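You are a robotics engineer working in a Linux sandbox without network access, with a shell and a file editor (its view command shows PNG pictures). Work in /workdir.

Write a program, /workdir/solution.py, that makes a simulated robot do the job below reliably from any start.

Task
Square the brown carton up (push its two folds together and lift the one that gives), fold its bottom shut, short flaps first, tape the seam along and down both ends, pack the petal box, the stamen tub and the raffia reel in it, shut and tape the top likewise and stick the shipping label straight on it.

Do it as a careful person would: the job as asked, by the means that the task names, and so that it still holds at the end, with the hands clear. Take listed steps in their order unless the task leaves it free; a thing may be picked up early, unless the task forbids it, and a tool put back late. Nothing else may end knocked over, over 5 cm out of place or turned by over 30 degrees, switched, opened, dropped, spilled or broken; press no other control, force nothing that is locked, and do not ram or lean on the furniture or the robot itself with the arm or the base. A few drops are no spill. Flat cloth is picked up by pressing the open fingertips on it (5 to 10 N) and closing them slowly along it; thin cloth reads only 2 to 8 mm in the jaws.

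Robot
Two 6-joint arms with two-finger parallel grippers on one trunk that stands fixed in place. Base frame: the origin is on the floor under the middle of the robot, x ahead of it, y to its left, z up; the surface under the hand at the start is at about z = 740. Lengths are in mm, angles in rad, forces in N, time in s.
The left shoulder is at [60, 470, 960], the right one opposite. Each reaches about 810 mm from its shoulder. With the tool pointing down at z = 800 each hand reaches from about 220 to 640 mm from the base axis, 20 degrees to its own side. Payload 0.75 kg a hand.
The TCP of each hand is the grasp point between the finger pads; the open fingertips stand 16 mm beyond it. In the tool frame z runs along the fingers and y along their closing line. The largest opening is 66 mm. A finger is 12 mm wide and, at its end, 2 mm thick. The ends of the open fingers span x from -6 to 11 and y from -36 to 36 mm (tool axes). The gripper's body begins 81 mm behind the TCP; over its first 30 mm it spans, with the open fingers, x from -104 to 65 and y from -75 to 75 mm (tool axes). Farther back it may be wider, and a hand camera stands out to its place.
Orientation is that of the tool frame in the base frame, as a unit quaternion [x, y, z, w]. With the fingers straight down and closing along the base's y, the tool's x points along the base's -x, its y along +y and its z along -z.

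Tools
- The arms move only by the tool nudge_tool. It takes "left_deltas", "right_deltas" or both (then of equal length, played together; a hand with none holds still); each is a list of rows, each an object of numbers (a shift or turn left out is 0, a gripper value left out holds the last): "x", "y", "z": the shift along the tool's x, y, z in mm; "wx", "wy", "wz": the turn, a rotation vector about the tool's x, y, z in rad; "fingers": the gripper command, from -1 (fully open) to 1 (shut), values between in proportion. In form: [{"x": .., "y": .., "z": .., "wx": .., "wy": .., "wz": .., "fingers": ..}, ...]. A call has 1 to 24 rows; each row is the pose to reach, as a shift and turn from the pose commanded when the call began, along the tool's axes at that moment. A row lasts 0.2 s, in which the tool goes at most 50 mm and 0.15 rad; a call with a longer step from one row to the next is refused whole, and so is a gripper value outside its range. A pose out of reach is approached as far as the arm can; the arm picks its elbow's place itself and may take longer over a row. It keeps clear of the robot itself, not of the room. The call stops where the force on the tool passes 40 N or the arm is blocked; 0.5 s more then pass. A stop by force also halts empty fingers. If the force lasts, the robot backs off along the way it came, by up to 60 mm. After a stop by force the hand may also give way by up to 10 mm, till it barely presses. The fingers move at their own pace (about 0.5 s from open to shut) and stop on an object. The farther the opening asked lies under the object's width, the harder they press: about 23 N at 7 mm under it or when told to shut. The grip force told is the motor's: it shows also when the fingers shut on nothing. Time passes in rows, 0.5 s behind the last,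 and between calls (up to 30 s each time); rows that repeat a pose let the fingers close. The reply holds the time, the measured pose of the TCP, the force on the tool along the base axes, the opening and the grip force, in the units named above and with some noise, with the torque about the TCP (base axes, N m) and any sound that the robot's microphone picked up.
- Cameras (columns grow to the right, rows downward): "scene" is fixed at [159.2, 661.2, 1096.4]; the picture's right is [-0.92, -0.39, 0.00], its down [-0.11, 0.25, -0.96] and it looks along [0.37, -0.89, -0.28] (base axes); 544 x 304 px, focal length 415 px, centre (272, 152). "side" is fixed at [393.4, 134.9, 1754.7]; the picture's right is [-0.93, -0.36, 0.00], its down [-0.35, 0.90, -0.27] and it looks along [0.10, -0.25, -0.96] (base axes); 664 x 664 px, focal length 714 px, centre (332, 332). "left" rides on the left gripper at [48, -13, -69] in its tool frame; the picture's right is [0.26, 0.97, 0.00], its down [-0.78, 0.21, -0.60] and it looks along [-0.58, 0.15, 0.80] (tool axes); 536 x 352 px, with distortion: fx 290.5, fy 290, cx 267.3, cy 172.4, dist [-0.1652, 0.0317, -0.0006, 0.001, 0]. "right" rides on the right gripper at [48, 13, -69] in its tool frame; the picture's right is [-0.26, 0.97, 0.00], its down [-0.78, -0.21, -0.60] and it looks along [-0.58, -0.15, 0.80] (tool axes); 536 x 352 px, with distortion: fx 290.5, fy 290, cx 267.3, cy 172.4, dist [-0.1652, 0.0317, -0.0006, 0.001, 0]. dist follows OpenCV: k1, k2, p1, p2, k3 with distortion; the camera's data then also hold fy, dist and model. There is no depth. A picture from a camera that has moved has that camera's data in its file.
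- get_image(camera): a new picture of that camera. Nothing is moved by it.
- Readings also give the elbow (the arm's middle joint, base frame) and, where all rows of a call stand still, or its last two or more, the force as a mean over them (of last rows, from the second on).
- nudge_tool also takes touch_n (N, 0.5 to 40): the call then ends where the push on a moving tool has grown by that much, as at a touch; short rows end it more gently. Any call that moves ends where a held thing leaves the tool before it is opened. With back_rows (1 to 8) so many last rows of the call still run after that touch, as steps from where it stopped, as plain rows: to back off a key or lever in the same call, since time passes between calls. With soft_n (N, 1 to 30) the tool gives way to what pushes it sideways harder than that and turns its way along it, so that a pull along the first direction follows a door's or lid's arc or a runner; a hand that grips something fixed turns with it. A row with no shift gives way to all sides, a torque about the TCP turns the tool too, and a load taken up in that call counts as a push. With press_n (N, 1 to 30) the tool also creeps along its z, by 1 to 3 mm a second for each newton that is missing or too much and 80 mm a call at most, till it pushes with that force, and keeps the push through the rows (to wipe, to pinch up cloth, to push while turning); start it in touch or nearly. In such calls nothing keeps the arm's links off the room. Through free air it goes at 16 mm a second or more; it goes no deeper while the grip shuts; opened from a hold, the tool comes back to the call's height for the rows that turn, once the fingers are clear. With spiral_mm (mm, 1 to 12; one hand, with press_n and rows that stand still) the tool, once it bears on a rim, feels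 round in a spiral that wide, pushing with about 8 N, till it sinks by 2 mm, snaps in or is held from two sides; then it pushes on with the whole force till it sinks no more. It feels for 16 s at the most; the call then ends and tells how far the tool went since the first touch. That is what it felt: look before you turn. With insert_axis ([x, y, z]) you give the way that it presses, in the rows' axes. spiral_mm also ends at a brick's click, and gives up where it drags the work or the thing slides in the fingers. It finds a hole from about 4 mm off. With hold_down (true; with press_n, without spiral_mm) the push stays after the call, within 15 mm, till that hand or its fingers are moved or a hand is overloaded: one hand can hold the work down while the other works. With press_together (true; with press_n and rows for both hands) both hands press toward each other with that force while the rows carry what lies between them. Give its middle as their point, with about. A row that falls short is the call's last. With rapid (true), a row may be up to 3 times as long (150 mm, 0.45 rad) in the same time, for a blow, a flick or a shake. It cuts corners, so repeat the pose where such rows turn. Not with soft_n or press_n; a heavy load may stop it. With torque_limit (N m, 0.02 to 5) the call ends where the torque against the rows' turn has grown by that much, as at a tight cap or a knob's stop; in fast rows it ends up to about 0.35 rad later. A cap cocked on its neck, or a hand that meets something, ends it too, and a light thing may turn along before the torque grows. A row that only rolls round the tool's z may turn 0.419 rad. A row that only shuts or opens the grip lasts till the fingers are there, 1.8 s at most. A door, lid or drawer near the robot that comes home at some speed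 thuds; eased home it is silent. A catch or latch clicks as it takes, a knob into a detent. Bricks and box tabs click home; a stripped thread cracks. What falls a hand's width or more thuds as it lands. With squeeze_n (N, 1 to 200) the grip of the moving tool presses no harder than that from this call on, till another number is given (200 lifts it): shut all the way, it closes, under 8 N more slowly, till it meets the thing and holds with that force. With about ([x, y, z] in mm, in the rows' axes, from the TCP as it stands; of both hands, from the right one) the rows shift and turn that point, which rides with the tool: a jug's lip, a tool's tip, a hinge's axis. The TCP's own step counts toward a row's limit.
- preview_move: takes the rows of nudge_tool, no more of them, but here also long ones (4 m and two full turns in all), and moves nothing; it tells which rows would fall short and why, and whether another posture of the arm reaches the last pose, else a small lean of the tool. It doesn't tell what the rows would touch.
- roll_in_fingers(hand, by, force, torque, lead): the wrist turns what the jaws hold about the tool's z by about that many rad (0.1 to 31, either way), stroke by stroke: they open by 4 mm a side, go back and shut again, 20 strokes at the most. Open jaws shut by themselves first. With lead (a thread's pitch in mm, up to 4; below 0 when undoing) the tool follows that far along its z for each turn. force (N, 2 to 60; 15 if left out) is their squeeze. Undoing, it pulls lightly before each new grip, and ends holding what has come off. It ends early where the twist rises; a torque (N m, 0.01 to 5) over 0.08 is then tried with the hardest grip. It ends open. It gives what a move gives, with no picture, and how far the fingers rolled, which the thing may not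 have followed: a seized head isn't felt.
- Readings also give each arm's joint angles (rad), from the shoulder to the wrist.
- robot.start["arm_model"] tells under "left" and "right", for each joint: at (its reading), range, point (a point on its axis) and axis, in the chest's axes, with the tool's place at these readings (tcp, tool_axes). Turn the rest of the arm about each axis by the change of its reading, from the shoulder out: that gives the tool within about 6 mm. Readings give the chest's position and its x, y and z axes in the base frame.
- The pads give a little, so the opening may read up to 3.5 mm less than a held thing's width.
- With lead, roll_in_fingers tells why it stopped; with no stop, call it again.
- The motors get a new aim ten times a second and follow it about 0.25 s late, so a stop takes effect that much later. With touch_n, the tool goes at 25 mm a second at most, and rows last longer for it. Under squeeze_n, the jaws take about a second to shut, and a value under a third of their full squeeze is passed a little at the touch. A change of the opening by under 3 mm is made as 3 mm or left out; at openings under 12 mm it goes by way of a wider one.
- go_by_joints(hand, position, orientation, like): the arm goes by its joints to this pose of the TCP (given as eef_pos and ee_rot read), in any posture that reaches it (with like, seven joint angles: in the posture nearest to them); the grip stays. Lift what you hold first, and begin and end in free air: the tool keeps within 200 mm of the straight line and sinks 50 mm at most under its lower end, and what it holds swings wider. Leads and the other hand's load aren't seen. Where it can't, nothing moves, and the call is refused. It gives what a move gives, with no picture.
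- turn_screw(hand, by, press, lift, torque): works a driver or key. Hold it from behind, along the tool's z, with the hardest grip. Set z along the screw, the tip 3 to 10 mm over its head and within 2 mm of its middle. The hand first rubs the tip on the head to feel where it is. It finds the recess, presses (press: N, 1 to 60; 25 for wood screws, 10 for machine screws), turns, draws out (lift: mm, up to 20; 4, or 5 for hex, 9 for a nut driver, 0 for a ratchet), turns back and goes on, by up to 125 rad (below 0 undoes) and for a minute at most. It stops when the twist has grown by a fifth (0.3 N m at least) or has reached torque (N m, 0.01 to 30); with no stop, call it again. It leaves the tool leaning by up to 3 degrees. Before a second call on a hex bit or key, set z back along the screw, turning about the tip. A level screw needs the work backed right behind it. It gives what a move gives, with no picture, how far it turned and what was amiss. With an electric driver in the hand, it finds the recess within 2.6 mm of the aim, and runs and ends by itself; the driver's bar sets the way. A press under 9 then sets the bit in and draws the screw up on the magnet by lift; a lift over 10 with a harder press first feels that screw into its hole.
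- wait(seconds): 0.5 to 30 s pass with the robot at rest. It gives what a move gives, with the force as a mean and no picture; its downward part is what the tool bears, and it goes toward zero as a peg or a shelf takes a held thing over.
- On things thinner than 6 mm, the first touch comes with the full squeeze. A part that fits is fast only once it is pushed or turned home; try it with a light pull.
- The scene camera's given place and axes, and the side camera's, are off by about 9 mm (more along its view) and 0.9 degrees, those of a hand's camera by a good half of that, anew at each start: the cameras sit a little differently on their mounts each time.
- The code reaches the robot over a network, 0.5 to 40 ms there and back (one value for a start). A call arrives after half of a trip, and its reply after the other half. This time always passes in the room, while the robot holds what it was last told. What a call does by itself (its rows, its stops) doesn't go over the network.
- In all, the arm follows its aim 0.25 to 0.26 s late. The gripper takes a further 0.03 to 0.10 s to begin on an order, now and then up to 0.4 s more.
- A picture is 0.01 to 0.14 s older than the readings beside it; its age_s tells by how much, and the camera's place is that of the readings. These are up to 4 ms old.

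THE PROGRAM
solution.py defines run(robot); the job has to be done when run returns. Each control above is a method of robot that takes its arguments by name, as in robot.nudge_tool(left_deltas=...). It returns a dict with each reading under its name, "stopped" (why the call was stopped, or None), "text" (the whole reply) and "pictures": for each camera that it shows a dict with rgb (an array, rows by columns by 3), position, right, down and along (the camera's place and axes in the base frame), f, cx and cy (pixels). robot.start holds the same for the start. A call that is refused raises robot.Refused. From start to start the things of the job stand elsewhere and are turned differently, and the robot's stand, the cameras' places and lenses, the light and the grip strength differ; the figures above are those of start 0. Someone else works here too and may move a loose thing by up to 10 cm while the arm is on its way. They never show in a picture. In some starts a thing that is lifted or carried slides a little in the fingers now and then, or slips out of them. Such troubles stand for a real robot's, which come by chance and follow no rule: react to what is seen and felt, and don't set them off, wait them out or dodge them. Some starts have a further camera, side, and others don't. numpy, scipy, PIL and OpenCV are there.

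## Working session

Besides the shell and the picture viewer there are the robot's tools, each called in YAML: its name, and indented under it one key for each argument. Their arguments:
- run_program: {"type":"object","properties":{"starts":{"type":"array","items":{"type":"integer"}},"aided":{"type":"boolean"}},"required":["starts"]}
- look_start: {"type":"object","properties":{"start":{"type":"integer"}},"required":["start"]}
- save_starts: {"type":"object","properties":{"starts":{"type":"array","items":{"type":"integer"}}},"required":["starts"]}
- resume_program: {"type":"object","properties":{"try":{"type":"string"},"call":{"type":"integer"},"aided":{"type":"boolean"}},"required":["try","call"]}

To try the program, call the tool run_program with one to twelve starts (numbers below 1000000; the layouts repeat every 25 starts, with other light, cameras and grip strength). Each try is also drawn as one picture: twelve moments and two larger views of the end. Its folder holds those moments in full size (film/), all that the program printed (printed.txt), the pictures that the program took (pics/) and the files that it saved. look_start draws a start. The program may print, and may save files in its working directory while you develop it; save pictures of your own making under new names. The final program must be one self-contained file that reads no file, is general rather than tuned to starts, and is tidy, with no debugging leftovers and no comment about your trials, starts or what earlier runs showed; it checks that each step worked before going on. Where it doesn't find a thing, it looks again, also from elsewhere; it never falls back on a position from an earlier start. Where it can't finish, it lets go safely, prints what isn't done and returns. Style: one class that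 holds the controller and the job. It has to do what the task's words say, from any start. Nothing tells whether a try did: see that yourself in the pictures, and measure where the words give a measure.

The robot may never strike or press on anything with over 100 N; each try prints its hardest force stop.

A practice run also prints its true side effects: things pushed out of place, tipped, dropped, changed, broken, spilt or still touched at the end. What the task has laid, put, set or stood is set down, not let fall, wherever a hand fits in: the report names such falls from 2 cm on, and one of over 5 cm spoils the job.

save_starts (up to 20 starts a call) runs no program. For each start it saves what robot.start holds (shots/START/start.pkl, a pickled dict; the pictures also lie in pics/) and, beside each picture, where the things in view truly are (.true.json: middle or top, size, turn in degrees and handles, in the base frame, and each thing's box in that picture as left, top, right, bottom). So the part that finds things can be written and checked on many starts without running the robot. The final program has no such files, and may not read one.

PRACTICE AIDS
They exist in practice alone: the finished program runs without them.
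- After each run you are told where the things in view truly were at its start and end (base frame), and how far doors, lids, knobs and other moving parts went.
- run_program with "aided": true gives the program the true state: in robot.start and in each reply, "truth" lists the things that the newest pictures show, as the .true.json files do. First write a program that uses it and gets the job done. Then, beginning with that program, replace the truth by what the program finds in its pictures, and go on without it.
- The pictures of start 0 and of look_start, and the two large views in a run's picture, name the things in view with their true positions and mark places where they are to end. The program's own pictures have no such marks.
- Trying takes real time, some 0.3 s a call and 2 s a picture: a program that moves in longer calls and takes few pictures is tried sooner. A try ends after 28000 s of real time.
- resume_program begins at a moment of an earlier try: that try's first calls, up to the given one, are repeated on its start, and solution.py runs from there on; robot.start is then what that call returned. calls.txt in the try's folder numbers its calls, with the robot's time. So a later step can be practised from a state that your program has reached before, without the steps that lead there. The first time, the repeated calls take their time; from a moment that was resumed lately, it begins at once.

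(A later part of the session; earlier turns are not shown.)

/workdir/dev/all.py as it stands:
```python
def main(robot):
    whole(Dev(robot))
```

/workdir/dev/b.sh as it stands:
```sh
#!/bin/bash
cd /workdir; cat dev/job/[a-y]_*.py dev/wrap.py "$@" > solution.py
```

```bash
cd /workdir; bash dev/b.sh dev/all.py; cat dev/job/c_goods.py dev/job/c_square.py dev/job/d_stand.py
```

```text
    # ------------------------------------------------------------ finding and moving the loose things

    def sight(self, name, views, radius):
        """Measures a thing in the views, within a radius of where it was last seen; tells whether it is there."""
        colour, solids, (length, _, _, height) = THINGS[name]
        last, label = self.things[name], self.things['label']

        def where(x, y):
            return (np.hypot(x - last[0], y - last[1]) < radius) & ((np.hypot(x - label[0], y - label[1]) > 50) | (name not in GOODS))

        yaws = range(-180, 180, 10) if name == 'tape gun' else range(-90, 90, 10) if length else [0]
        at, score = self.spot(views, colour, solids, height, yaws, where)
        log('  spot', name, at, round(score, 2))
        at = self.measure(views, colour, lambda at: placed(solids, *at), at, (6, 6, 5)) if score > 0.4 else None
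        if at is not None:
            self.things[name] = at
        return at is not None

    def look_at(self, hand, x, y, side=0.0, height=320.0):
        target = vec(x, y, TABLE + 30)
        return self.look_from(hand, target + rz(heading(SHOULDER[hand] - target) + side) @ vec(110, 0, height), target)

    def scan(self, hand):
        """Views of the table on a hand's side of the carton."""
        x, y = self.middle
        return [self.look_at(hand, x + ahead, y + aside, 0, 400) for ahead, aside in SCANS[hand]]

    def find(self, hand, name):
        """Looks for a thing where it was last seen, then all over that side of the table."""
        for sides in ((-40, 40), (0, 80), (-80, 20)):
            x, y, _ = placed(THINGS[name][1].mean((0, 1)), *self.things[name])
            if self.sight(name, [self.look_at(hand, x, y, side) for side in sides], 130):
                return
            self.sight(name, self.scan(hand), 500)
        raise RuntimeError(f'the {name} is not to be found')

    def prisms(self, without=None):
        """What stands about: rows of place, turn, half length, half width, rounding and top."""
        rows = [(*self.things[name], *THINGS[name][2][:3], TABLE + THINGS[name][2][3]) for name in self.loose if name != without]
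        rows.append((*placed([14, 0, 0], *self.things['label'])[:2], self.things['label'][2], 72, 60, 0, TABLE + 76))
        if self.box is not None:
            rows.append((*self.box[:3], END + 4, SIDE + 4, 0, self.rim + FLAP * cos(self.box[4:].min())))
        return np.array(rows + [(0, 0, 0, 185, 600, 0, TABLE + 95), (0, 0, 0, 999, 999, 0, TABLE - 10)])

    @staticmethod
    def room(balls, prisms):
        """The least distance between balls (place and radius) and upright prisms."""
        x, y, yaw, length, width, rounding, top = prisms.T
        dx, dy = balls[:, :1] - x, balls[:, 1:2] - y
        beyond = np.abs([dx * cos(yaw) + dy * sin(yaw), dy * cos(yaw) - dx * sin(yaw)]) - np.array([length, width])[:, None]
        return (np.hypot(np.maximum(np.hypot(*np.maximum(beyond, 0)) - rounding, 0), np.maximum(balls[:, 2:3] - top, 0)) - balls[:, 3:]).min()

    def arm_balls(self, hand, p, R, opening=66):
        """Balls that fill the hand and the near half of the forearm."""
        q, balls = self.solve(hand, p, R, USUAL), HAND_BALLS.copy()
        balls[:, 1] -= np.sign(balls[:, 1]) * (balls[:, 2] > -70) * (66 - opening) / 2
        balls[:, :3] = p + balls[:, :3] @ R.T
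        if q is None:
            return balls
        elbow, wrist = chain(hand, q)[2][2:4]
        return np.r_[balls, [(*(wrist + share * (elbow - wrist)), 33) for share in (0.12, 0.25, 0.38, 0.5)]]

    def grip_way(self, hand, name, at, azimuth, tilt):
        """From high up, by a place where the camera sees a thing between the fingers, to the grip on it."""
        p, R = vec(*at[:2], TABLE + GRIP_HEIGHT[name]), tool(azimuth, tilt)
        before = p - 95 * R[:, 2]
        return [(vec(*(before + 35 * unit(SHOULDER[hand] - before))[:2], self.clear_height), R), (before, R), (p, R)]

    def best_grip(self, hand, name, at, tilts):
        """How good (up to 1) the best grip on a thing at a place is for reach and room, and its azimuth and tilt."""
        prisms, best = self.prisms(name), (-np.inf, None, None)
        azimuths = at[2] + np.array([0, 180]) if THINGS[name][2][0] else heading(vec(*at[:2], 0) - SHOULDER[hand]) + np.arange(-120, 121, 20)
        for azimuth, tilt in itertools.product(sorted(azimuths, key=lambda a: abs(wrap(a - 40 * MIRROR[hand]))), tilts):
            way = self.grip_way(hand, name, at, azimuth, tilt)
            places = [a[0] + share * (b[0] - a[0]) for a, b in zip(way, way[1:]) for share in (0.35, 0.7, 1)]
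            worth = min(self.ease(hand, way, USUAL) / 0.3, 1)
            if worth > best[0]:
                worth = min(worth, self.room(np.concatenate([self.arm_balls(hand, p, way[0][1]) for p in places]), prisms) / 20)
            if worth > best[0]:
                best = worth, azimuth, tilt
            if best[0] >= 1:
                break
        return best

    def holds(self, hand):
        return self.opening(hand) > 15

    def pick(self, hand, name, tilts):
        """Takes a thing after a last look at it and lifts it a little; returns the grip's azimuth and tilt, or None."""
        worth, azimuth, tilt = self.best_grip(hand, name, self.things[name], tilts)
        log(' pick', hand, name, self.things[name], round(worth, 2), azimuth, tilt)
        if worth < 0:
            return None
        planned = self.things[name]
        way = self.grip_way(hand, name, planned, azimuth, tilt)
        self.set_grip(hand, OPEN)
        self.travel(hand, *way[0])
        self.move(**{hand: way[1]})
        self.settle(2, **{hand: way[1]})
        if self.sight(name, [self.view(hand)], 40) and np.linalg.norm((self.things[name] - planned)[:2]) < 15:
            azimuth += wrap(self.things[name][2] - azimuth, 180) * (THINGS[name][2][0] > 0)
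            p, R = self.grip_way(hand, name, self.things[name], azimuth, tilt)[2]
            self.settle(1.5, **{hand: (p - 60 * R[:, 2], R)})
            self.move(**{hand: (p, R)}, step=12)
            self.set_grip(hand, SHUT)
            self.move(**{hand: (p + 25 * UP, R)}, step=10)
            self.probe()
            if self.holds(hand):
                return azimuth, tilt
        self.move(**{hand: [(None, None, OPEN)] * 3 + way[1::-1]})
        return None

    def set_down(self, hand, p, R):
        """Lowers what a hand holds to where it should rest and on till it does, and lets go."""
        self.settle(2, **{hand: (p + 14 * UP, R)})
        self.lower(hand, 28)
        self.set_grip(hand, OPEN)

    @staticmethod
    def body(name, at):
        """Balls that cover the ground under one of the goods."""
        length, width, rounding, _ = THINGS[name][2]
        return np.c_[placed([[share * (length - width), 0, 20] for share in (-1, 0, 1)], *at), np.full(3, 1.3 * width + rounding)]

    def free_places(self, name, near):
        """Places on the table, nearest first, where a thing would stand well clear of the rest."""
        (x, y), length = self.middle, THINGS[name][2][0]
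        places = itertools.product(x + np.arange(-110, 60, 20), np.arange(-30, y + 450, 20), range(-90, 90, 30) if length else [0])
        for at in sorted(places, key=lambda at: np.hypot(*np.subtract(at[:2], near))):
            body = self.body(name, at)
            if (body[:, 0] - body[:, 3]).min() > x - 145 and self.room(body, self.prisms(name)[:-1]) > 20:
                yield vec(*at)

    def plan_shift(self, name, near, worth):
        """How good the left hand's best way is to move a thing to a free place, the place, and the hand's tilt.

        `worth(place)` tells how well, up to 1, a place will do.
        """
        grips = [(min(self.best_grip('left', name, self.things[name], [tilt])[0], 0.8), tilt) for tilt in LEFT_TILTS]
        best = (0.0, None, None)
        for at in self.free_places(name, near):
            most = worth(at)
            for good, tilt in grips:
                if min(good, most) > best[0]:
                    good = min(good, most, self.best_grip('left', name, at, [tilt])[0])
                    best = (good, at, tilt) if good > best[0] else best
            if best[0] >= max(grips)[0]:
                break
        return best

    def shift(self, name, at, tilt):
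        """The left hand moves a thing to a place."""
        if self.pick('left', name, [tilt]) is None:
            return
        way = self.grip_way('left', name, at, self.best_grip('left', name, at, [tilt])[1], tilt)
        (start, axes), (p, R) = self.aim['left'], way[2]
        self.move(left=[(start + 70 * UP, axes), (p + 95 * UP, R), (p + 25 * UP, R)], step=25)
        if self.holds('left'):
            self.set_down('left', p, R)
            self.things[name] = at
            self.probe()
            self.move(left=way[1::-1])
        else:
            self.back_off('left', 0, OPEN, 130)

    def survey(self):
        """Finds the things on either side of the carton and settles where it will be worked on."""
        x, y = self.middle = self.lying[:2]
        self.work = vec(np.clip(x - 20, 410, 480), -140)
        self.things = {'label': vec(x + 110, y + 290, 0), 'tape gun': vec(x + 110, y - 400, 0),
                       **{name: vec(x - 30, y + 300, 0) for name in GOODS}}
        for hand, names in (('right', ['tape gun']), ('left', ['label', *GOODS])):
            views = self.scan(hand)
            for name in names:
                if not self.sight(name, views, 330):
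                    self.find(hand, name)
            self.park(hand)
        self.flip_place = vec(self.work[0], np.clip(self.things['tape gun'][1] + 300, -200, -140))

    def leeway(self, name, at):
        """How far one of the goods at a place is from the ground that the carton and the hands need."""
        x, y, yaw, _ = self.lying
        ground = np.array([(*placed([0, -WIDTH / 2, 0], x, y, yaw)[:2], yaw, HINGE[0] + FLAP, (LENGTH + WIDTH) / 2, 25, 999),
                           (*self.work, 0, 0, 0, 170, 999), (*self.standing_place(), 0, 0, 0, 165, 999),
                           (*self.flip_place + (-30, 150), 0, 45, 55, 0, 999)])
        prism = np.array([(*at, *THINGS[name][2][:3], TABLE + THINGS[name][2][3])])
        hand = np.concatenate([self.arm_balls('left', *self.folds(0, 2, 12, rise)['left'][:2], 0) for rise in (0, 30)])
        return min(self.room(self.body(name, at), ground), self.room(hand, prism) - 8)

    def clear_goods(self):
        """Moves aside those of the goods that are in the way."""
        for _ in range(6):
            plans = [(*self.plan_shift(name, self.things[name][:2], lambda at: self.leeway(name, at) / 15), name)
                     for name in GOODS if self.leeway(name, self.things[name]) < 0]
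            good, at, tilt, name = max(plans, key=lambda plan: plan[0], default=(0, None, None, None))
            if good <= 0:
                break
            self.shift(name, at, tilt)
            self.find('left', name)
        self.park('left')

    # ------------------------------------------------------------ squaring the carton up

    def fold_pose(self, hand, place, yaw, lean, across):
        """Shut fingers with the back of one finger's end at a place, leaning toward the carton and along its fold."""
        push, ahead = MIRROR[hand] * rz(yaw)[:, 1], rz(yaw)[:, 0]
        z = unit(push * np.tan(np.radians(lean)) + ahead * np.tan(np.radians(across)) - UP)
        R = frame(z, np.cross(rz(yaw)[:, 1], z))
        return *by_tip(place + UP * 6 * abs(R[2, 0]) - 2 * push, R), SHUT

    def folds(self, front, end, back=0.0, rise=0.0):
        """The poses that hold the folds while the long wall stands at `front` degrees and the short one at `end`."""
        x, y, yaw, _ = self.lying
        left = rz(yaw)[:, 1]
        fold = vec(x, y, TABLE) + left * LENGTH / 2
        across = next((a for a in range(0, 50, 5) if all(
            self.solve('left', *self.fold_pose('left', fold + UP * z - 15 * left, yaw, 30, a)[:2], USUAL, 0.1) is not None for z in (0, 190))), 50)
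        opened = min((front + end - 2) / 70, 1.0)
        ramps = 30 + 8 * opened, 24 + 11 * opened
        heights = LENGTH * sin(front) + 2.7 - 6 * min(front / 20, 1), WIDTH * sin(end) + 3 - 7 * opened
        runs = 0, LENGTH * cos(front) + WIDTH * cos(end)
        return {hand: self.fold_pose(hand, fold - left * run - MIRROR[hand] * left * (CARD * sin(angle) + back) + UP * (height + rise),
                                     yaw, ramp, across * (hand == 'left'))
                for hand, ramp, height, run, angle in zip(HANDS, ramps, heights, runs, (front, end))}

    def square(self):
        """Pushes the two folds together and lifts them, well past square, as the creases spring back."""
        left = rz(self.lying[2])[:, 1]

        def squeeze(force):
            self.push = {hand: MIRROR[hand] * left * force for hand in HANDS}

        for hand, pose in self.folds(0, 2, 12, 170).items():
            self.travel(hand, *pose[:2])
        self.move(**self.folds(0, 2, 12, 40))
        for rise in (0, -1, 1, 0):
            self.move(**self.folds(0, 2, 10, 8), step=10)
            self.settle(0.8, **self.folds(0, 2, 3, rise))
            force, spans = 0.0, []
            for end in (2, 2, 2, 2, 4, 6, 8, 11, 14, 18, 22):
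                felt = (self.force('left') - self.force('right')) @ left / 2
                force = np.clip(force + min(0.7 * (26 - 1.4 * max(end - 11, 0) - felt), 10), 0, 35)
                squeeze(force)
                self.move(**self.folds(0, end, 0, rise), step=5)
                spans.append(np.linalg.norm(np.subtract(*[p + 16 * R[:, 2] for p, R in map(self.pose, HANDS)])))
            log(np.array(spans))
            if spans[-1] < spans[3] - 3:
                break
            self.move(**self.folds(0, 4), step=8)
            squeeze(0)
            self.move(**self.folds(0, 2, 10, 2), step=8)
            self.anchor(*HANDS)
        else:
            raise RuntimeError('the carton does not open')
        for front, end, force in ((4, 24, 8), (12, 28, 5), (22, 34, 3), (30, 40, 2), (37, 48, 2), (43, 57, 2), (49, 63, 2), (54, 70, 2), (62, 80, 3)):
            squeeze(force)
            self.move(**self.folds(front, end), step=12)
        squeeze(0)
        for front, end in ((50, 68), (40, 58), (30, 50), (15, 61), (4, 70)):
            self.move(**self.folds(front, end), step=15)
        self.move(**self.folds(1, 74, 25), step=10)
        self.move(**self.folds(1, 74, 50, 130))
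        self.anchor(*HANDS)

    def probe(self):
        pass

    # ------------------------------------------------------------ standing the tube on its top flaps

    def find_tube(self):
        """Measures the squared tube as it lies."""
        x, y, yaw, _ = self.lying
        middle, _ = lying_pose(x, y, yaw, 70)
        views = [self.look_from('left', vec(280, middle[1] / 2 + 190, 1130), middle),
                 self.look_from('right', vec(270, middle[1] - 80, 1200), middle)]

        self.lying = self.measure(views, 'card', lying_solids, (x, y, yaw, 70), (30, 30, 10, 15))
        if self.lying is None:
            raise RuntimeError('the carton is not to be found')

    def standing_place(self):
        return 405, np.clip(self.lying[1], -190, -150)

    def ways_up(self):
        """Ways to take the tube by its upper bottom flap and swing it, bottom up, to where `self.box` is."""
        x, y, yaw, corner = self.lying
        start = vec(x, y, TABLE + CARD) + rz(yaw) @ vec(-HINGE[0], -WIDTH * cos(corner), WIDTH * sin(corner) + CARD / 2)
        end = self.on_box(self.hinge('right'), DOWN)[0]
        for first, slant, early in itertools.product((15, 25, 35), (20, 10, 30, 0, -8, -15, -22), (0, 0.25)):
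            in_flap = frame([cos(slant), sin(slant), 0], [sin(slant), -cos(slant), 0])

            def held(moved, rise, turned, pitch):
                turn = rz(yaw + turned * (self.box[2] - 90 - yaw)) @ ry(pitch)
                return start + moved * (end - start) + rise * UP + turn @ vec(-50, 0, 0), turn @ in_flap

            p, R = held(0, 0, 0, 0)[0], held(0, 0, 0, first)[1]
            before = p - 68 * held(0, 0, 0, 0.6 * first)[1][:, 2]
            yield [(before + 120 * UP, R), (before, R, OPEN), (p, R), (p + 2.4 * first * UP, R)] + [
                held(*station) for station in ((0.1 + early, 110, early / 2, 42), (0.3 + early, 110, 0.2 + early, 58),
                                               (0.7 + early, 80, 0.6 + early, 75), (1, 45, 1, 91), (1, 30, 1, 91))]

    def stand_up(self):
        """Stands the tube bottom up; the right hand keeps hold of its flap."""
        self.rim = TABLE + FLAP + 2 * HINGE[0]
        self.box = vec(*self.standing_place(), TURNED, 74, 0, 0, 0, 0)
        way, posture = self.easiest('right', self.ways_up())
        self.park('left')
        self.travel('right', *way[0], posture)
        self.settle(2, right=way[1])
        self.move(right=way[2], step=12)
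        (p, R), rise = way[2], way[3][0] - way[2][0]
        slack = 50 * np.tan(np.arcsin(-R[2, 2]))
        self.set_grip('right', jaws(CARD + slack + 4))
        self.move(right=[(p + share * rise, R, jaws(CARD + (1 - share) * slack)) for share in (0.15, 0.4)], step=5)
        self.set_grip('right', SHUT)
        self.probe()
        self.move(right=way[3:], step=18, turn=5)
        self.anchor('right')
        self.probe()
        self.lower('right', 40)
        self.probe()

    def lower(self, hand, most, stride=4.0):
        """Lowers a hand till what it holds rests on something; tells whether it does."""
        p, R = self.aim[hand]
        lags = []
        for depth in np.arange(stride, most + stride, stride):
            self.move(**{hand: (p - depth * UP, R)})
            lags.append(self.pose(hand)[0][2] - self.aim[hand][0][2])
            if lags[-1] > min(lags) + 3.5:
                break
        log('  lags', np.array(lags))
        self.move(**{hand: (self.aim[hand][0] + (lags[-1] - min(lags) - 1) * UP, R)})
        self.anchor(hand)
        return lags[-1] > min(lags) + 3.5

    def box_solids(self, box):
        """The standing carton; `box` holds its place, turn and corner, and the flaps to the right, far, left and near."""
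        below = np.full(4, 0.0 if self.rim > TABLE + FLAP + HINGE[0] else 90.0)
        return vec(*box[:2], self.rim - HINGE[0]) + carton_plates(box[3], np.r_[box[4:], below]) @ rz(box[2]).T

    def find_box(self, *hands):
        """Measures the standing carton and its upper flaps."""
        middle = vec(*self.box[:2], self.rim - 30)
        views = [self.look_from(hand, middle + place, middle) for hand in hands for place in BOX_VIEWS[hand]]
        box = self.measure(views, 'card', self.box_solids, self.box, np.r_[25, 25, 8, 10, np.where(self.box[4:] > 85, 0.5, 12)])
        if box is None:
            raise RuntimeError('the carton is not to be found')
        self.box = box

    def note_pinch(self, hand):
        """Works out from the measured carton where a hand holds its long flap."""
        p, R = self.aim[hand]
        origin, turn, _ = self.on_box(self.hinge(hand), rx(-MIRROR[hand] * self.box[LONG_FLAP[hand]]))
        self.pinch[hand] = (p - origin) @ turn, turn.T @ R
        log('  pinch', self.pinch[hand][0], np.degrees(rotvec(self.pinch[hand][1] @ DOWN.T)))

    def carry_box(self, hand, x, y, yaw, lift):
        """Carries or slides the carton by the long flap that a hand holds."""
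        start, way = self.box[:3].copy(), []
        for share in np.linspace(0, 1, 7):
            self.box[:3] = start + share * (vec(x, y, yaw) - start)
            p, R, _ = self.flap_pinch(hand, self.box[LONG_FLAP[hand]])
            way.append((p + lift * UP, R))
        self.move(**{hand: way}, step=15, turn=5)
        self.anchor(hand)
        if lift:
            self.lower(hand, 30)
```

run_program:
  starts: [0,1]
  aided: true

```text
start 0: the program ran to its end; ended at 76 s after 76 calls; force stops 0; side effects: none; picture: runs/111_start0/film.png
truly, at the start (base frame, mm): brown carton middle [514.0, -193.0, 742.0], turned -102.0 degrees; petal box middle [454.0, 122.0, 760.0], turned -87.0 degrees; brown carton inside top [471.0, -183.0, 828.0], turned -102.0 degrees; stamen tub middle [497.0, 229.0, 769.0], turned -86.0 degrees; raffia reel middle [535.0, 112.0, 765.0], turned -92.0 degrees; shipping label middle [615.0, 104.0, 815.0], turned -88.0 degrees; brown carton front bottom flap middle [423.0, -173.0, 742.0], turned to 0.0 degrees (shut 90.0, open 0.0); brown carton left bottom flap middle [434.0, -139.0, 749.0], turned to 0.0 degrees (shut 90.0, open 0.0); brown carton back bottom flap middle [387.0, -339.0, 752.0], turned to 0.0 degrees (shut 90.0, open 0.0); brown carton left wall middle [522.0, -158.0, 749.0], turned to 2.0 degrees (shut 90.0, open 0.0); brown carton right bottom flap middle [383.0, -374.0, 745.0], turned to -0.0 degrees (shut 90.0, open 0.0); brown carton back wall middle [478.0, -359.0, 752.0], turned to 178.0 degrees (shut 90.0, open 0.0); brown carton left top flap middle [610.0, -177.0, 749.0], turned to 0.0 degrees (shut 90.0, open 0.0); brown carton front top flap middle [606.0, -212.0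, 742.0], turned to 0.0 degrees (shut 90.0, open 0.0); brown carton back top flap middle [570.0, -379.0, 752.0], turned to 0.0 degrees (shut 90.0, open 0.0); label feeder middle [641.0, 105.0, 777.0], turned -88.0 degrees
truly, at the end (base frame, mm): brown carton middle [514.0, -193.0, 742.0], turned -102.0 degrees; petal box middle [454.0, 122.0, 760.0], turned -87.0 degrees; brown carton inside top [471.0, -183.0, 828.0], turned -102.0 degrees; stamen tub middle [497.0, 229.0, 769.0], turned -86.0 degrees; raffia reel middle [535.0, 112.0, 765.0], turned -92.0 degrees; shipping label middle [615.0, 104.0, 815.0], turned -88.0 degrees; label feeder middle [641.0, 105.0, 777.0], turned -88.0 degrees; brown carton right bottom flap middle [383.0, -374.0, 745.0], turned to -0.0 degrees (shut 90.0, open 0.0); brown carton back bottom flap middle [387.0, -339.0, 752.0], turned to 0.0 degrees (shut 90.0, open 0.0); brown carton right wall middle [471.0, -393.0, 745.0], turned to 2.0 degrees (shut 90.0, open 0.0); brown carton back wall middle [478.0, -359.0, 752.0], turned to 178.0 degrees (shut 90.0, open 0.0)
truly, parts that move: brown carton front bottom flap turns from 90 (shut) to 0 (open) degrees: 0 at the start, 0 to 0 on the way, 0 at the end; brown carton left bottom flap turns from 90 (shut) to 0 (open) degrees: 0 at the start, 0 to 0 on the way, 0 at the end; brown carton back bottom flap turns from 90 (shut) to 0 (open) degrees: 0 at the start, 0 to 0 on the way, 0 at the end; brown carton left wall turns from 90 (shut) to 0 (open) degrees: 2 at the start, 2 to 2 on the way, 2 at the end; brown carton right bottom flap turns from 90 (shut) to 0 (open) degrees: -0 at the start, -0 to -0 on the way, -0 at the end; brown carton back wall turns from 90 (shut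) to 0 (open) degrees: 178 at the start, 178 to 178 on the way, 178 at the end; brown carton left top flap turns from 90 (shut) to 0 (open) degrees: 0 at the start, 0 to 0 on the way, 0 at the end; brown carton front top flap turns from 90 (shut) to 0 (open) degrees: 0 at the start, 0 to 0 on the way, 0 at the end

start 1: the program ran to its end; ended at 130 s after 128 calls; force stops 0; side effects: none; picture: runs/111_start1/film.png
truly, at the start (base frame, mm): brown carton middle [392.0, -128.0, 742.0], turned -73.0 degrees; petal box middle [318.0, 168.0, 760.0], turned 165.0 degrees; brown carton inside top [349.0, -141.0, 828.0], turned -73.0 degrees; stamen tub middle [459.0, 186.0, 769.0], turned -103.0 degrees; raffia reel middle [439.0, 83.0, 765.0], turned -80.0 degrees; shipping label middle [582.0, 106.0, 815.0], turned -65.0 degrees; brown carton left bottom flap middle [295.0, -121.0, 749.0], turned to 0.0 degrees (shut 90.0, open 0.0); brown carton front bottom flap middle [302.0, -156.0, 742.0], turned to 0.0 degrees (shut 90.0, open 0.0); brown carton left wall middle [381.0, -94.0, 749.0], turned to 2.0 degrees (shut 90.0, open 0.0); brown carton back bottom flap middle [352.0, -318.0, 752.0], turned to 0.0 degrees (shut 90.0, open 0.0); brown carton back wall middle [442.0, -290.0, 752.0], turned to 178.0 degrees (shut 90.0, open 0.0); brown carton left top flap middle [467.0, -68.0, 749.0], turned to 0.0 degrees (shut 90.0, open 0.0); brown carton front top flap middle [481.0, -100.0, 742.0], turned to 0.0 degrees (shut 90.0, open 0.0); brown carton back top flap middle [531.0, -263.0, 752.0], turned to 0.0 degrees (shut 90.0, open 0.0)
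truly, at the end (base frame, mm): petal box middle [318.0, 168.0, 760.0], turned 165.0 degrees; brown carton inside top [334.0, -92.0, 828.0], turned -74.0 degrees; stamen tub middle [459.0, 186.0, 769.0], turned -103.0 degrees; raffia reel middle [438.0, 86.0, 765.0], turned -81.0 degrees; shipping label middle [582.0, 106.0, 815.0], turned -65.0 degrees; brown carton left wall middle [366.0, -46.0, 749.0], turned to 2.0 degrees (shut 90.0, open 0.0); brown carton left bottom flap middle [280.0, -71.0, 749.0], turned to 0.0 degrees (shut 90.0, open 0.0); brown carton left top flap middle [453.0, -20.0, 749.0], turned to -0.0 degrees (shut 90.0, open 0.0); brown carton front bottom flap middle [286.0, -106.0, 742.0], turned to 0.0 degrees (shut 90.0, open 0.0); brown carton back bottom flap middle [335.0, -269.0, 752.0], turned to 0.0 degrees (shut 90.0, open 0.0); brown carton front top flap middle [466.0, -53.0, 742.0], turned to 0.0 degrees (shut 90.0, open 0.0); brown carton back wall middle [425.0, -242.0, 752.0], turned to 178.0 degrees (shut 90.0, open 0.0); brown carton back top flap middle [515.0, -216.0, 752.0], turned to 0.0 degrees (shut 90.0, open 0.0); label feeder middle [605.0, 117.0, 777.0], turned -65.0 degrees
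truly, parts that move: brown carton left bottom flap turns from 90 (shut) to 0 (open) degrees: 0 at the start, 0 to 0 on the way, 0 at the end; brown carton front bottom flap turns from 90 (shut) to 0 (open) degrees: 0 at the start, 0 to 0 on the way, 0 at the end; brown carton left wall turns from 90 (shut) to 0 (open) degrees: 2 at the start, 2 to 2 on the way, 2 at the end; brown carton back bottom flap turns from 90 (shut) to 0 (open) degrees: 0 at the start, 0 to 0 on the way, 0 at the end; brown carton back wall turns from 90 (shut) to 0 (open) degrees: 178 at the start, 178 to 178 on the way, 178 at the end; brown carton left top flap turns from 90 (shut) to 0 (open) degrees: 0 at the start, 0 to 0 on the way, -0 at the end; brown carton front top flap turns from 90 (shut) to 0 (open) degrees: 0 at the start, 0 to 0 on the way, 0 at the end; brown carton back top flap turns from 90 (shut) to 0 (open) degrees: 0 at the start, 0 to 0 on the way, 0 at the end
```

```bash
cd /workdir; for r in runs/111*; do echo $r; cut -c1-220 $r/out.txt; done; cat runs/111_start0/calls.txt | tail -5
```

```text
runs/111_start0
calibrated [ 509.9 -191.7  -12.2    2. ] 1754 263
== 0 calibrate [55] t=56 w 2 B ? 0 ? -0 T ? ? ? ? (514,-193,742 -102 0) | reel 535,112,765 -92 | tub 497,229,769 -86 | box 454,122,760 -87 | label 615,104,815 -88
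  spot tape gun [ 666. -556.  -10.] 0.66
  seen gun [ 672.1 -558.6  -13.1] [0.5 0.4 0.2] 163 23
== 1 survey [75] t=76 w 2 B ? 0 ? -0 T ? ? ? ? (514,-193,742 -102 0) | reel 535,112,765 -92 | tub 497,229,769 -86 | box 454,122,760 -87 | label 615,104,815 -88
TRACE RuntimeError("a place is out of the left arm's reach") 
   survey: views = self.scan(hand) 
   scan: return [self.look_at(hand, x + ahead, y + aside, 0, 400) for ahead, aside in SCANS[hand]] 
   look_at: return self.look_from(hand, target + rz(heading(SHOULDER[hand] - target) + side) @ vec(110, 0, height), target 
   look_from: self.travel(hand, *pose)
runs/111_start1
calibrated [ 388.7 -126.6   17.     2. ] 1925 249
== 0 calibrate [55] t=56 w  B ? 0 ? ? T ? ? ? ? (392,-128,742 -73 0) | reel 439,83,765 -80 | tub 459,186,769 -103 | box 318,168,760 165 | label 582,106,815 -65
  spot tape gun [ 622. -608.    0.] 0.73
  seen gun [ 626.4 -611.4    0.2] [0.7 0.5 0.3] 130 21
  spot label [578. 104.  30.] 0.85
  seen white [579.6 105.8  25.3] [0.4 0.3 0.5] 103 3
  spot raffia reel [434.  84.   0.] 0.72
  seen card [436.6  84.    5.5] [0.5 0.5 5. ] 91 10
  spot stamen tub [454. 188.   0.] 0.85
  seen white [456.7 186.    3.2] [0.4 0.4 4.9] 72 42
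  spot petal box [318. 168. -20.] 0.79
  seen pink [316.8 169.5 -15.2] [0.5 0.3 0.5] 115 9
== 1 survey [79] t=79 w 2 B ? 0 0 -0 T 0 ? 0 ? (392,-128,742 -73 0) | reel 439,83,765 -80 | tub 459,186,769 -103 | box 318,168,760 165 | label 582,106,815 -65
== 2 clear_goods [81] t=80 w  B ? 0 ? -0 T ? ? ? ? (392,-128,742 -73 0) | reel 439,83,765 -80 | tub 459,186,769 -103 | box 318,168,760 165 | label 582,106,815 -65
[406.2 378.9 360.7 348.4 344.4 343.8 347.4 346.5 346.3 345.4 341.2]
== 3 square [118] t=121 w 2 B 0 0 0 -0 T 0 0 -0 ? (376,-80,742 -74 0) | reel 438,86,765 -81 | tub 459,186,769 -103 | box 318,168,760 165 | label 582,106,815 -65
  seen card [328.9 -95.3  -5.4  62.7] [0.8 2.5 0.6 1. ] 21 150
== 4 find_tube [127] t=130 w 2 B 0 0 0 -0 T 0 0 -0 ?  | reel 438,86,765 -81 | tub 459,186,769 -103 | box 318,168,760 165 | label 582,106,815 -65
TRACE RuntimeError('the carton is not to be found') 
   main: whole(Dev(robot)) 
   whole: try: step() 
   find_tube: raise RuntimeError('the carton is not to be found')
72 73.5 s get_image
73 75.2 s go_by_joints
74 76.2 s wait
75 76.2 s get_image
76 76.3 s get_image
```

View /workdir/runs/111_start1/film.png

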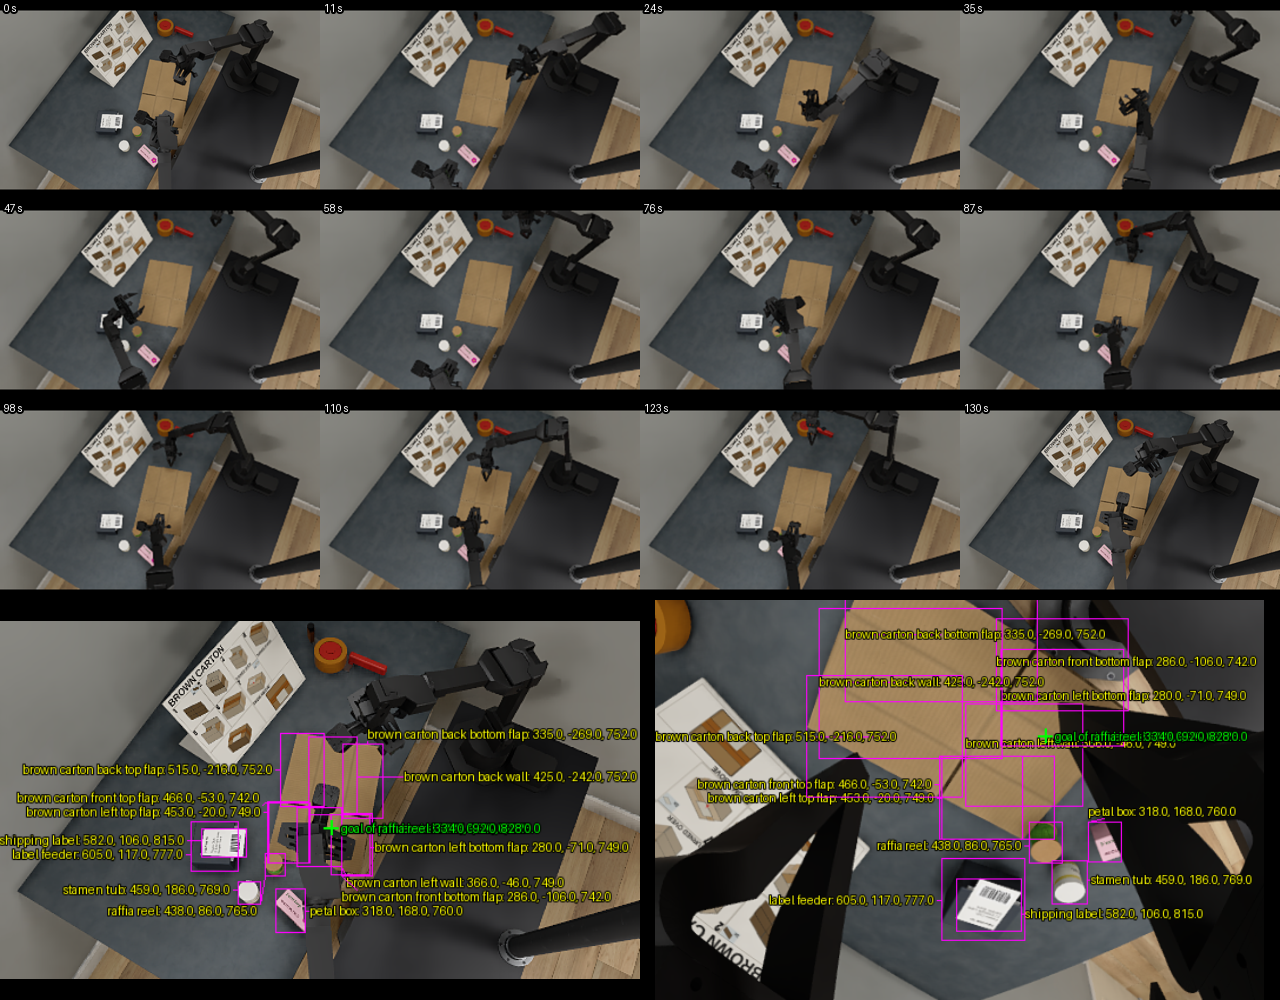

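```bash
cd /workdir; sed -n 78,120p runs/111_start1/calls.txt; cat dev/job/a_geom.py
```

```text
78 76.0 s get_image
79 78.7 s go_by_joints
80 78.7 s get_image
81 79.5 s go_by_joints
82 79.5 s get_image
83 81.5 s go_by_joints
84 83.0 s go_by_joints
85 84.4 s nudge_tool
86 85.8 s nudge_tool
87 86.7 s nudge_tool
88 87.4 s nudge_tool
89 88.2 s nudge_tool
90 89.0 s nudge_tool
91 89.8 s nudge_tool
92 90.5 s nudge_tool
93 91.5 s nudge_tool
94 92.2 s nudge_tool
95 93.1 s nudge_tool
96 94.1 s nudge_tool
97 95.0 s nudge_tool
98 96.0 s nudge_tool
99 96.9 s nudge_tool
100 97.9 s nudge_tool
101 99.0 s nudge_tool
102 100.2 s nudge_tool
103 101.1 s nudge_tool
104 102.3 s nudge_tool
105 103.7 s nudge_tool
106 104.9 s nudge_tool
107 106.2 s nudge_tool
108 107.6 s nudge_tool
109 108.7 s nudge_tool
110 110.1 s nudge_tool
111 111.6 s nudge_tool
112 113.4 s nudge_tool
113 114.7 s nudge_tool
114 116.1 s nudge_tool
115 117.4 s nudge_tool
116 118.6 s nudge_tool
117 119.8 s nudge_tool
118 121.2 s nudge_tool
119 121.2 s get_image
120 122.8 s nudge_tool
"""Squares a flat carton, shuts and tapes its bottom, packs it, shuts and tapes its top and labels it."""
import itertools

import cv2
import numpy as np
from scipy.optimize import least_squares
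from scipy.spatial.transform import Rotation

HANDS, OTHER = ('left', 'right'), {'left': 'right', 'right': 'left'}
OPEN, SHUT = -1.0, 1.0
TABLE = 740.0


# ---------------------------------------------------------------- geometry (mm, degrees)

def vec(*values):
    return np.array(values, float)


def unit(v):
    return np.asarray(v, float) / np.linalg.norm(v)


def sin(degrees):
    return np.sin(np.radians(degrees))


def cos(degrees):
    return np.cos(np.radians(degrees))


def wrap(degrees, period=360.0):
    return (degrees + period / 2) % period - period / 2


def heading(v):
    return np.degrees(np.arctan2(v[1], v[0]))


def rx(a):
    c, s = cos(a), sin(a)
    return np.array([[1, 0, 0], [0, c, -s], [0, s, c]])


def ry(a):
    c, s = cos(a), sin(a)
    return np.array([[c, 0, s], [0, 1, 0], [-s, 0, c]])


def rz(a):
    c, s = cos(a), sin(a)
    return np.array([[c, -s, 0], [s, c, 0], [0, 0, 1]])


def rotvec(R):
    return Rotation.from_matrix(R).as_rotvec()


def rotmat(w):
    return Rotation.from_rotvec(w).as_matrix()


def frame(z, x):
    """The frame with this z axis whose x axis is nearest to x."""
    z = unit(z)
    x = unit(np.asarray(x, float) - z * np.dot(x, z))
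    return np.column_stack([x, np.cross(z, x), z])


UP = vec(0, 0, 1)
DOWN = frame(-UP, [-1, 0, 0])


def by_tip(place, R, side=0.0):
    """The pose that has the fingers' end, `side` mm along their closing line, at a place."""
    return place - R @ vec(0, side, 16), R


def tool(azimuth, tilt, roll=0.0):
    """Fingers leaning from straight down toward an azimuth, camera underneath, then rolled."""
    return rz(azimuth) @ ry(-tilt) @ DOWN @ rz(roll)


def jaws(opening):
    """The gripper command for an opening."""
    return 1 - opening / 33


# ---------------------------------------------------------------- the arms (joint angles in rad)

SHOULDER = {'left': vec(60, 470, 960), 'right': vec(60, -470, 960)}
MIRROR = {'left': -1.0, 'right': 1.0}
UPPER_ARM, FOREARM, HAND_LENGTH = vec(59.55, 0, 300), 300.0, 199.7
LOWEST = vec(-3.054, -1.815, 0.035, -3.054, -1.8326, -3.054)
HIGHEST = vec(3.054, 1.2217, 3.1067, 3.054, 2.199, 3.054)
FRICTION_BAND = vec(4, 16, 8, 2, 3, 1.5) * 1e-3
STIFFNESS = vec(165, 320, 350, 90, 170, 15) * 1e3
SAG_PER_TORQUE = vec(0, 3.6, 1.9, 15, 13, 0) * 1e-6
FLANGE = ry(90)
CAMERA_PLACE = {'left': vec(48, -13, -69), 'right': vec(48, 13, -69)}
CAMERA_AXES = {'left': frame([-0.5767, 0.1545, 0.8022], [0.2588, 0.9659, 0]),
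               'right': frame([-0.5767, -0.1545, 0.8022], [-0.2588, 0.9659, 0])}


def chain(hand, q):
    """The TCP, the tool's axes, and a point and the direction of each joint's axis."""
    m, a = MIRROR[hand], np.degrees(q)
    waist = rz(m * a[0])
    upper = waist @ ry(a[1])
    fore = upper @ ry(a[2] - 90)
    rolled = fore @ rx(m * a[3])
    R = rolled @ ry(a[4]) @ rx(m * a[5]) @ FLANGE
    shoulder = SHOULDER[hand]
    elbow = shoulder + upper @ UPPER_ARM
    wrist = elbow + FOREARM * fore[:, 0]
    points = np.array([shoulder, shoulder, elbow, wrist, wrist, wrist])
    axes = np.array([m * UP, waist[:, 1], waist[:, 1], m * fore[:, 0], rolled[:, 1], m * R[:, 2]])
    return wrist + HAND_LENGTH * R[:, 2], R, points, axes


def forward(hand, q):
    return chain(hand, q)[:2]


def inverse(hand, p, R, near):
    """The joint angles for a pose in the wrist posture nearest to `near`; None if the arm is too short."""
    m, d = MIRROR[hand], p - HAND_LENGTH * R[:, 2] - SHOULDER[hand]
    reach, upper = np.linalg.norm(d), np.linalg.norm(UPPER_ARM)
    if not 50 < reach < upper + FOREARM:
        return None
    waist, rise = np.arctan2(d[1], d[0]), np.arctan2(d[2], np.hypot(d[0], d[1]))
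    at_shoulder = np.arccos((upper ** 2 + reach ** 2 - FOREARM ** 2) / (2 * upper * reach))
    at_wrist = np.arccos((FOREARM ** 2 + reach ** 2 - upper ** 2) / (2 * FOREARM * reach))
    shoulder = np.pi / 2 - rise - at_shoulder - np.arctan2(UPPER_ARM[0], UPPER_ARM[2])
    pitch = at_wrist - rise
    M = (rz(np.degrees(waist)) @ ry(np.degrees(pitch))).T @ R @ FLANGE.T
    postures = [vec(m * waist, shoulder, pitch + np.pi / 2 - shoulder, m * np.arctan2(s * M[1, 0], -s * M[2, 0]),
                    s * np.arccos(np.clip(M[0, 0], -1, 1)), m * np.arctan2(s * M[0, 1], s * M[0, 2])) for s in (1, -1)]
    return min(postures, key=lambda q: np.abs(q - near).sum())


def droop(hand, q, push):
    """How far the soft joints rest from their command under the arm's weight while the TCP exerts `push`."""
    p, R, points, axes = chain(hand, q)
    shoulder, elbow, wrist = points[1:4]
    weights = [(7.8, (shoulder + elbow) / 2, 2), (7.4, (elbow + wrist) / 2, 3), (7.8, wrist + 90 * R[:, 2], 6)]
    own = sum((np.cross(at - points, -weight * UP) * axes).sum(1) * (np.arange(6) < joints)
              for weight, at, joints in weights)
    return own * SAG_PER_TORQUE - (np.cross(p - points, push) * axes).sum(1) / STIFFNESS


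# ---------------------------------------------------------------- the things, as lists of convex solids

LENGTH, WIDTH, CARD = 240.0, 170.0, 3.7
FLAP, SLOT = 86.0, 3.3
HINGE = (50.7, 47.0)
SIDE, END = (WIDTH + CARD) / 2, (LENGTH + CARD) / 2
CUBE = np.array([[x, y, z] for x in (-.5, .5) for y in (-.5, .5) for z in (-.5, .5)])


def carton_plates(corner, flaps):
    """The carton's plates about its middle: long walls along x, the tube along z, `corner` degrees between the walls.

    `flaps` holds how far the flaps are folded in, at the +z end and then the -z end, for the sides -y, +x, +y, -x.
    """
    long, short = vec(LENGTH, 0, 0), WIDTH * vec(cos(corner), sin(corner), 0)
    plates = []
    for side, (edge, middle) in enumerate([(long, -short / 2), (short, long / 2), (-long, short / 2), (-short, -long / 2)]):
        along = unit(edge)
        out, hinge = vec(along[1], -along[0], 0), HINGE[side % 2]
        middle = middle + out * CARD / 2
        plates.append(middle + CUBE @ np.array([edge, CARD * out, 2 * hinge * UP]))
        for end, angle in ((1, flaps[side]), (-1, flaps[4 + side])):
            way, normal = end * cos(angle) * UP - sin(angle) * out, end * sin(angle) * UP + cos(angle) * out
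            plates.append(middle + end * hinge * UP + FLAP / 2 * way
                          + CUBE @ np.array([edge - 2 * SLOT * along, CARD * normal, FLAP * way]))
    return np.array(plates)


def lying_pose(x, y, yaw, corner):
    """The middle and axes of the tube lying on a long wall, given that wall's middle; +z is the carton's bottom."""
    axes = rz(yaw) @ np.array([[0, 0, -1], [-1, 0, 0], [0, 1, 0]])
    return vec(x, y, TABLE + CARD) + axes @ vec(cos(corner), sin(corner), 0) * WIDTH / 2, axes


def lying_solids(lying):
    middle, axes = lying_pose(*lying)
    return middle + carton_plates(lying[3], np.zeros(8)) @ axes.T


def drum(x, y, radius, low, high):
    return np.array([[x + radius * cos(a), y + radius * sin(a), z] for a in range(0, 360, 15) for z in (low, high)])


def block(low, high):
    """A box with as many vertices as a drum."""
    return np.tile(np.add(low, high) / 2 + CUBE * np.subtract(high, low), (6, 1))


def placed(solids, x, y, yaw):
    return vec(x, y, TABLE) + np.asarray(solids) @ rz(yaw).T


# ---------------------------------------------------------------- pictures

FOCAL, CANVAS, BLOOM, CELL = 290.0, (620, 400), 0.6, 4.0
CENTRE = vec(*CANVAS) / 2
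FINGERS = ([(0, 108), (222, 102), (228, 140), (100, 400), (0, 400)], [(388, 158), (425, 152), (620, 255), (620, 400), (420, 400)])


def project(camera, points):
    place, axes = camera
    local = (points - place) @ axes
    return CENTRE + FOCAL * local[..., :2] / np.maximum(local[..., 2:], 15.0)


def unproject(camera, pixels, height):
    """Where the rays through these pixels meet a level plane."""
    place, axes = camera
    pixels = np.asarray(pixels, float)
    rays = np.concatenate([(pixels - CENTRE) / FOCAL, np.ones_like(pixels[..., :1])], -1) @ axes.T
    return place + rays * (height - place[2]) / np.minimum(rays[..., 2:], -1e-3)


def sample(image, pixels):
    grid = pixels.astype(np.float32).reshape(len(pixels), -1, 2)
    return cv2.remap(image, grid[..., 0], grid[..., 1], cv2.INTER_LINEAR).reshape(pixels.shape[:-1])


def silhouette(camera, solids, shrink=4):
    cover = np.zeros((CANVAS[1] // shrink, CANVAS[0] // shrink), np.uint8)
    for pixels in np.round(project(camera, solids) * 16 / shrink).astype(np.int32):
        cv2.fillConvexPoly(cover, cv2.convexHull(pixels), 1, shift=4)
    return cover > 0


def outline(camera, solids, spacing=7.0):
    """Points on the solids' joint outline: two vertex numbers, the share between them, and the outward normal."""
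    corners = project(camera, solids).astype(np.float32)
    cover, marks = np.zeros(CANVAS[::-1], np.uint8), []
    for k, pixels in enumerate(corners):
        hull = cv2.convexHull(pixels, returnPoints=False)[:, 0]
        cv2.fillConvexPoly(cover, np.round(pixels[hull] * 16).astype(np.int32), 1, shift=4)
        for i, j in zip(hull, np.roll(hull, -1)):
            step = pixels[j] - pixels[i]
            count = min(int(np.hypot(*step) / spacing + 0.6), 80)
            if count:
                normal = vec(step[1], -step[0]) / np.hypot(*step)
                marks += [(k * len(pixels) + i, k * len(pixels) + j, (n + 0.5) / count, *normal) for n in range(count)]
    marks = np.array(marks).reshape(-1, 5)
    if not len(marks):
        return marks
    beyond = locate(camera, solids, marks) + 2.0 * marks[:, 3:]
    return marks[sample(cover.astype(np.float32), beyond[:, None])[:, 0] < 0.5]


def locate(camera, solids, marks):
    vertices, share = solids.reshape(-1, 3), marks[:, 2:3]
    return project(camera, (1 - share) * vertices[marks[:, 0].astype(int)] + share * vertices[marks[:, 1].astype(int)])


def find_edges(inside, clear, pixels, normals, reach):
    """How far along each normal the nearest step out of `inside` lies; nan where there is none in clear view."""
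    steps = np.arange(-reach - 4, reach + 5)
    line = pixels[:, None] + steps[:, None] * normals[:, None]
    level, usable = sample(inside, line), sample(clear, line) > 0.99
    n = 2 * reach + 1
    before, after = level[:, 4:n + 4], level[:, 5:n + 5]
    found = ((before >= 0.5) & (after < 0.5) & (level[:, 2:n + 2] > 0.6) & (level[:, 7:n + 7] < 0.4)
             & usable[:, 2:n + 2] & usable[:, 5:n + 5] & usable[:, 8:n + 8])
    offsets = np.where(found, steps[4:n + 4] + (before - 0.5) / np.maximum(before - after, 1e-3) - BLOOM, np.inf)
    nearest = offsets[np.arange(len(pixels)), np.abs(offsets).argmin(1)]
    return np.where(np.isfinite(nearest), nearest, np.nan)
```

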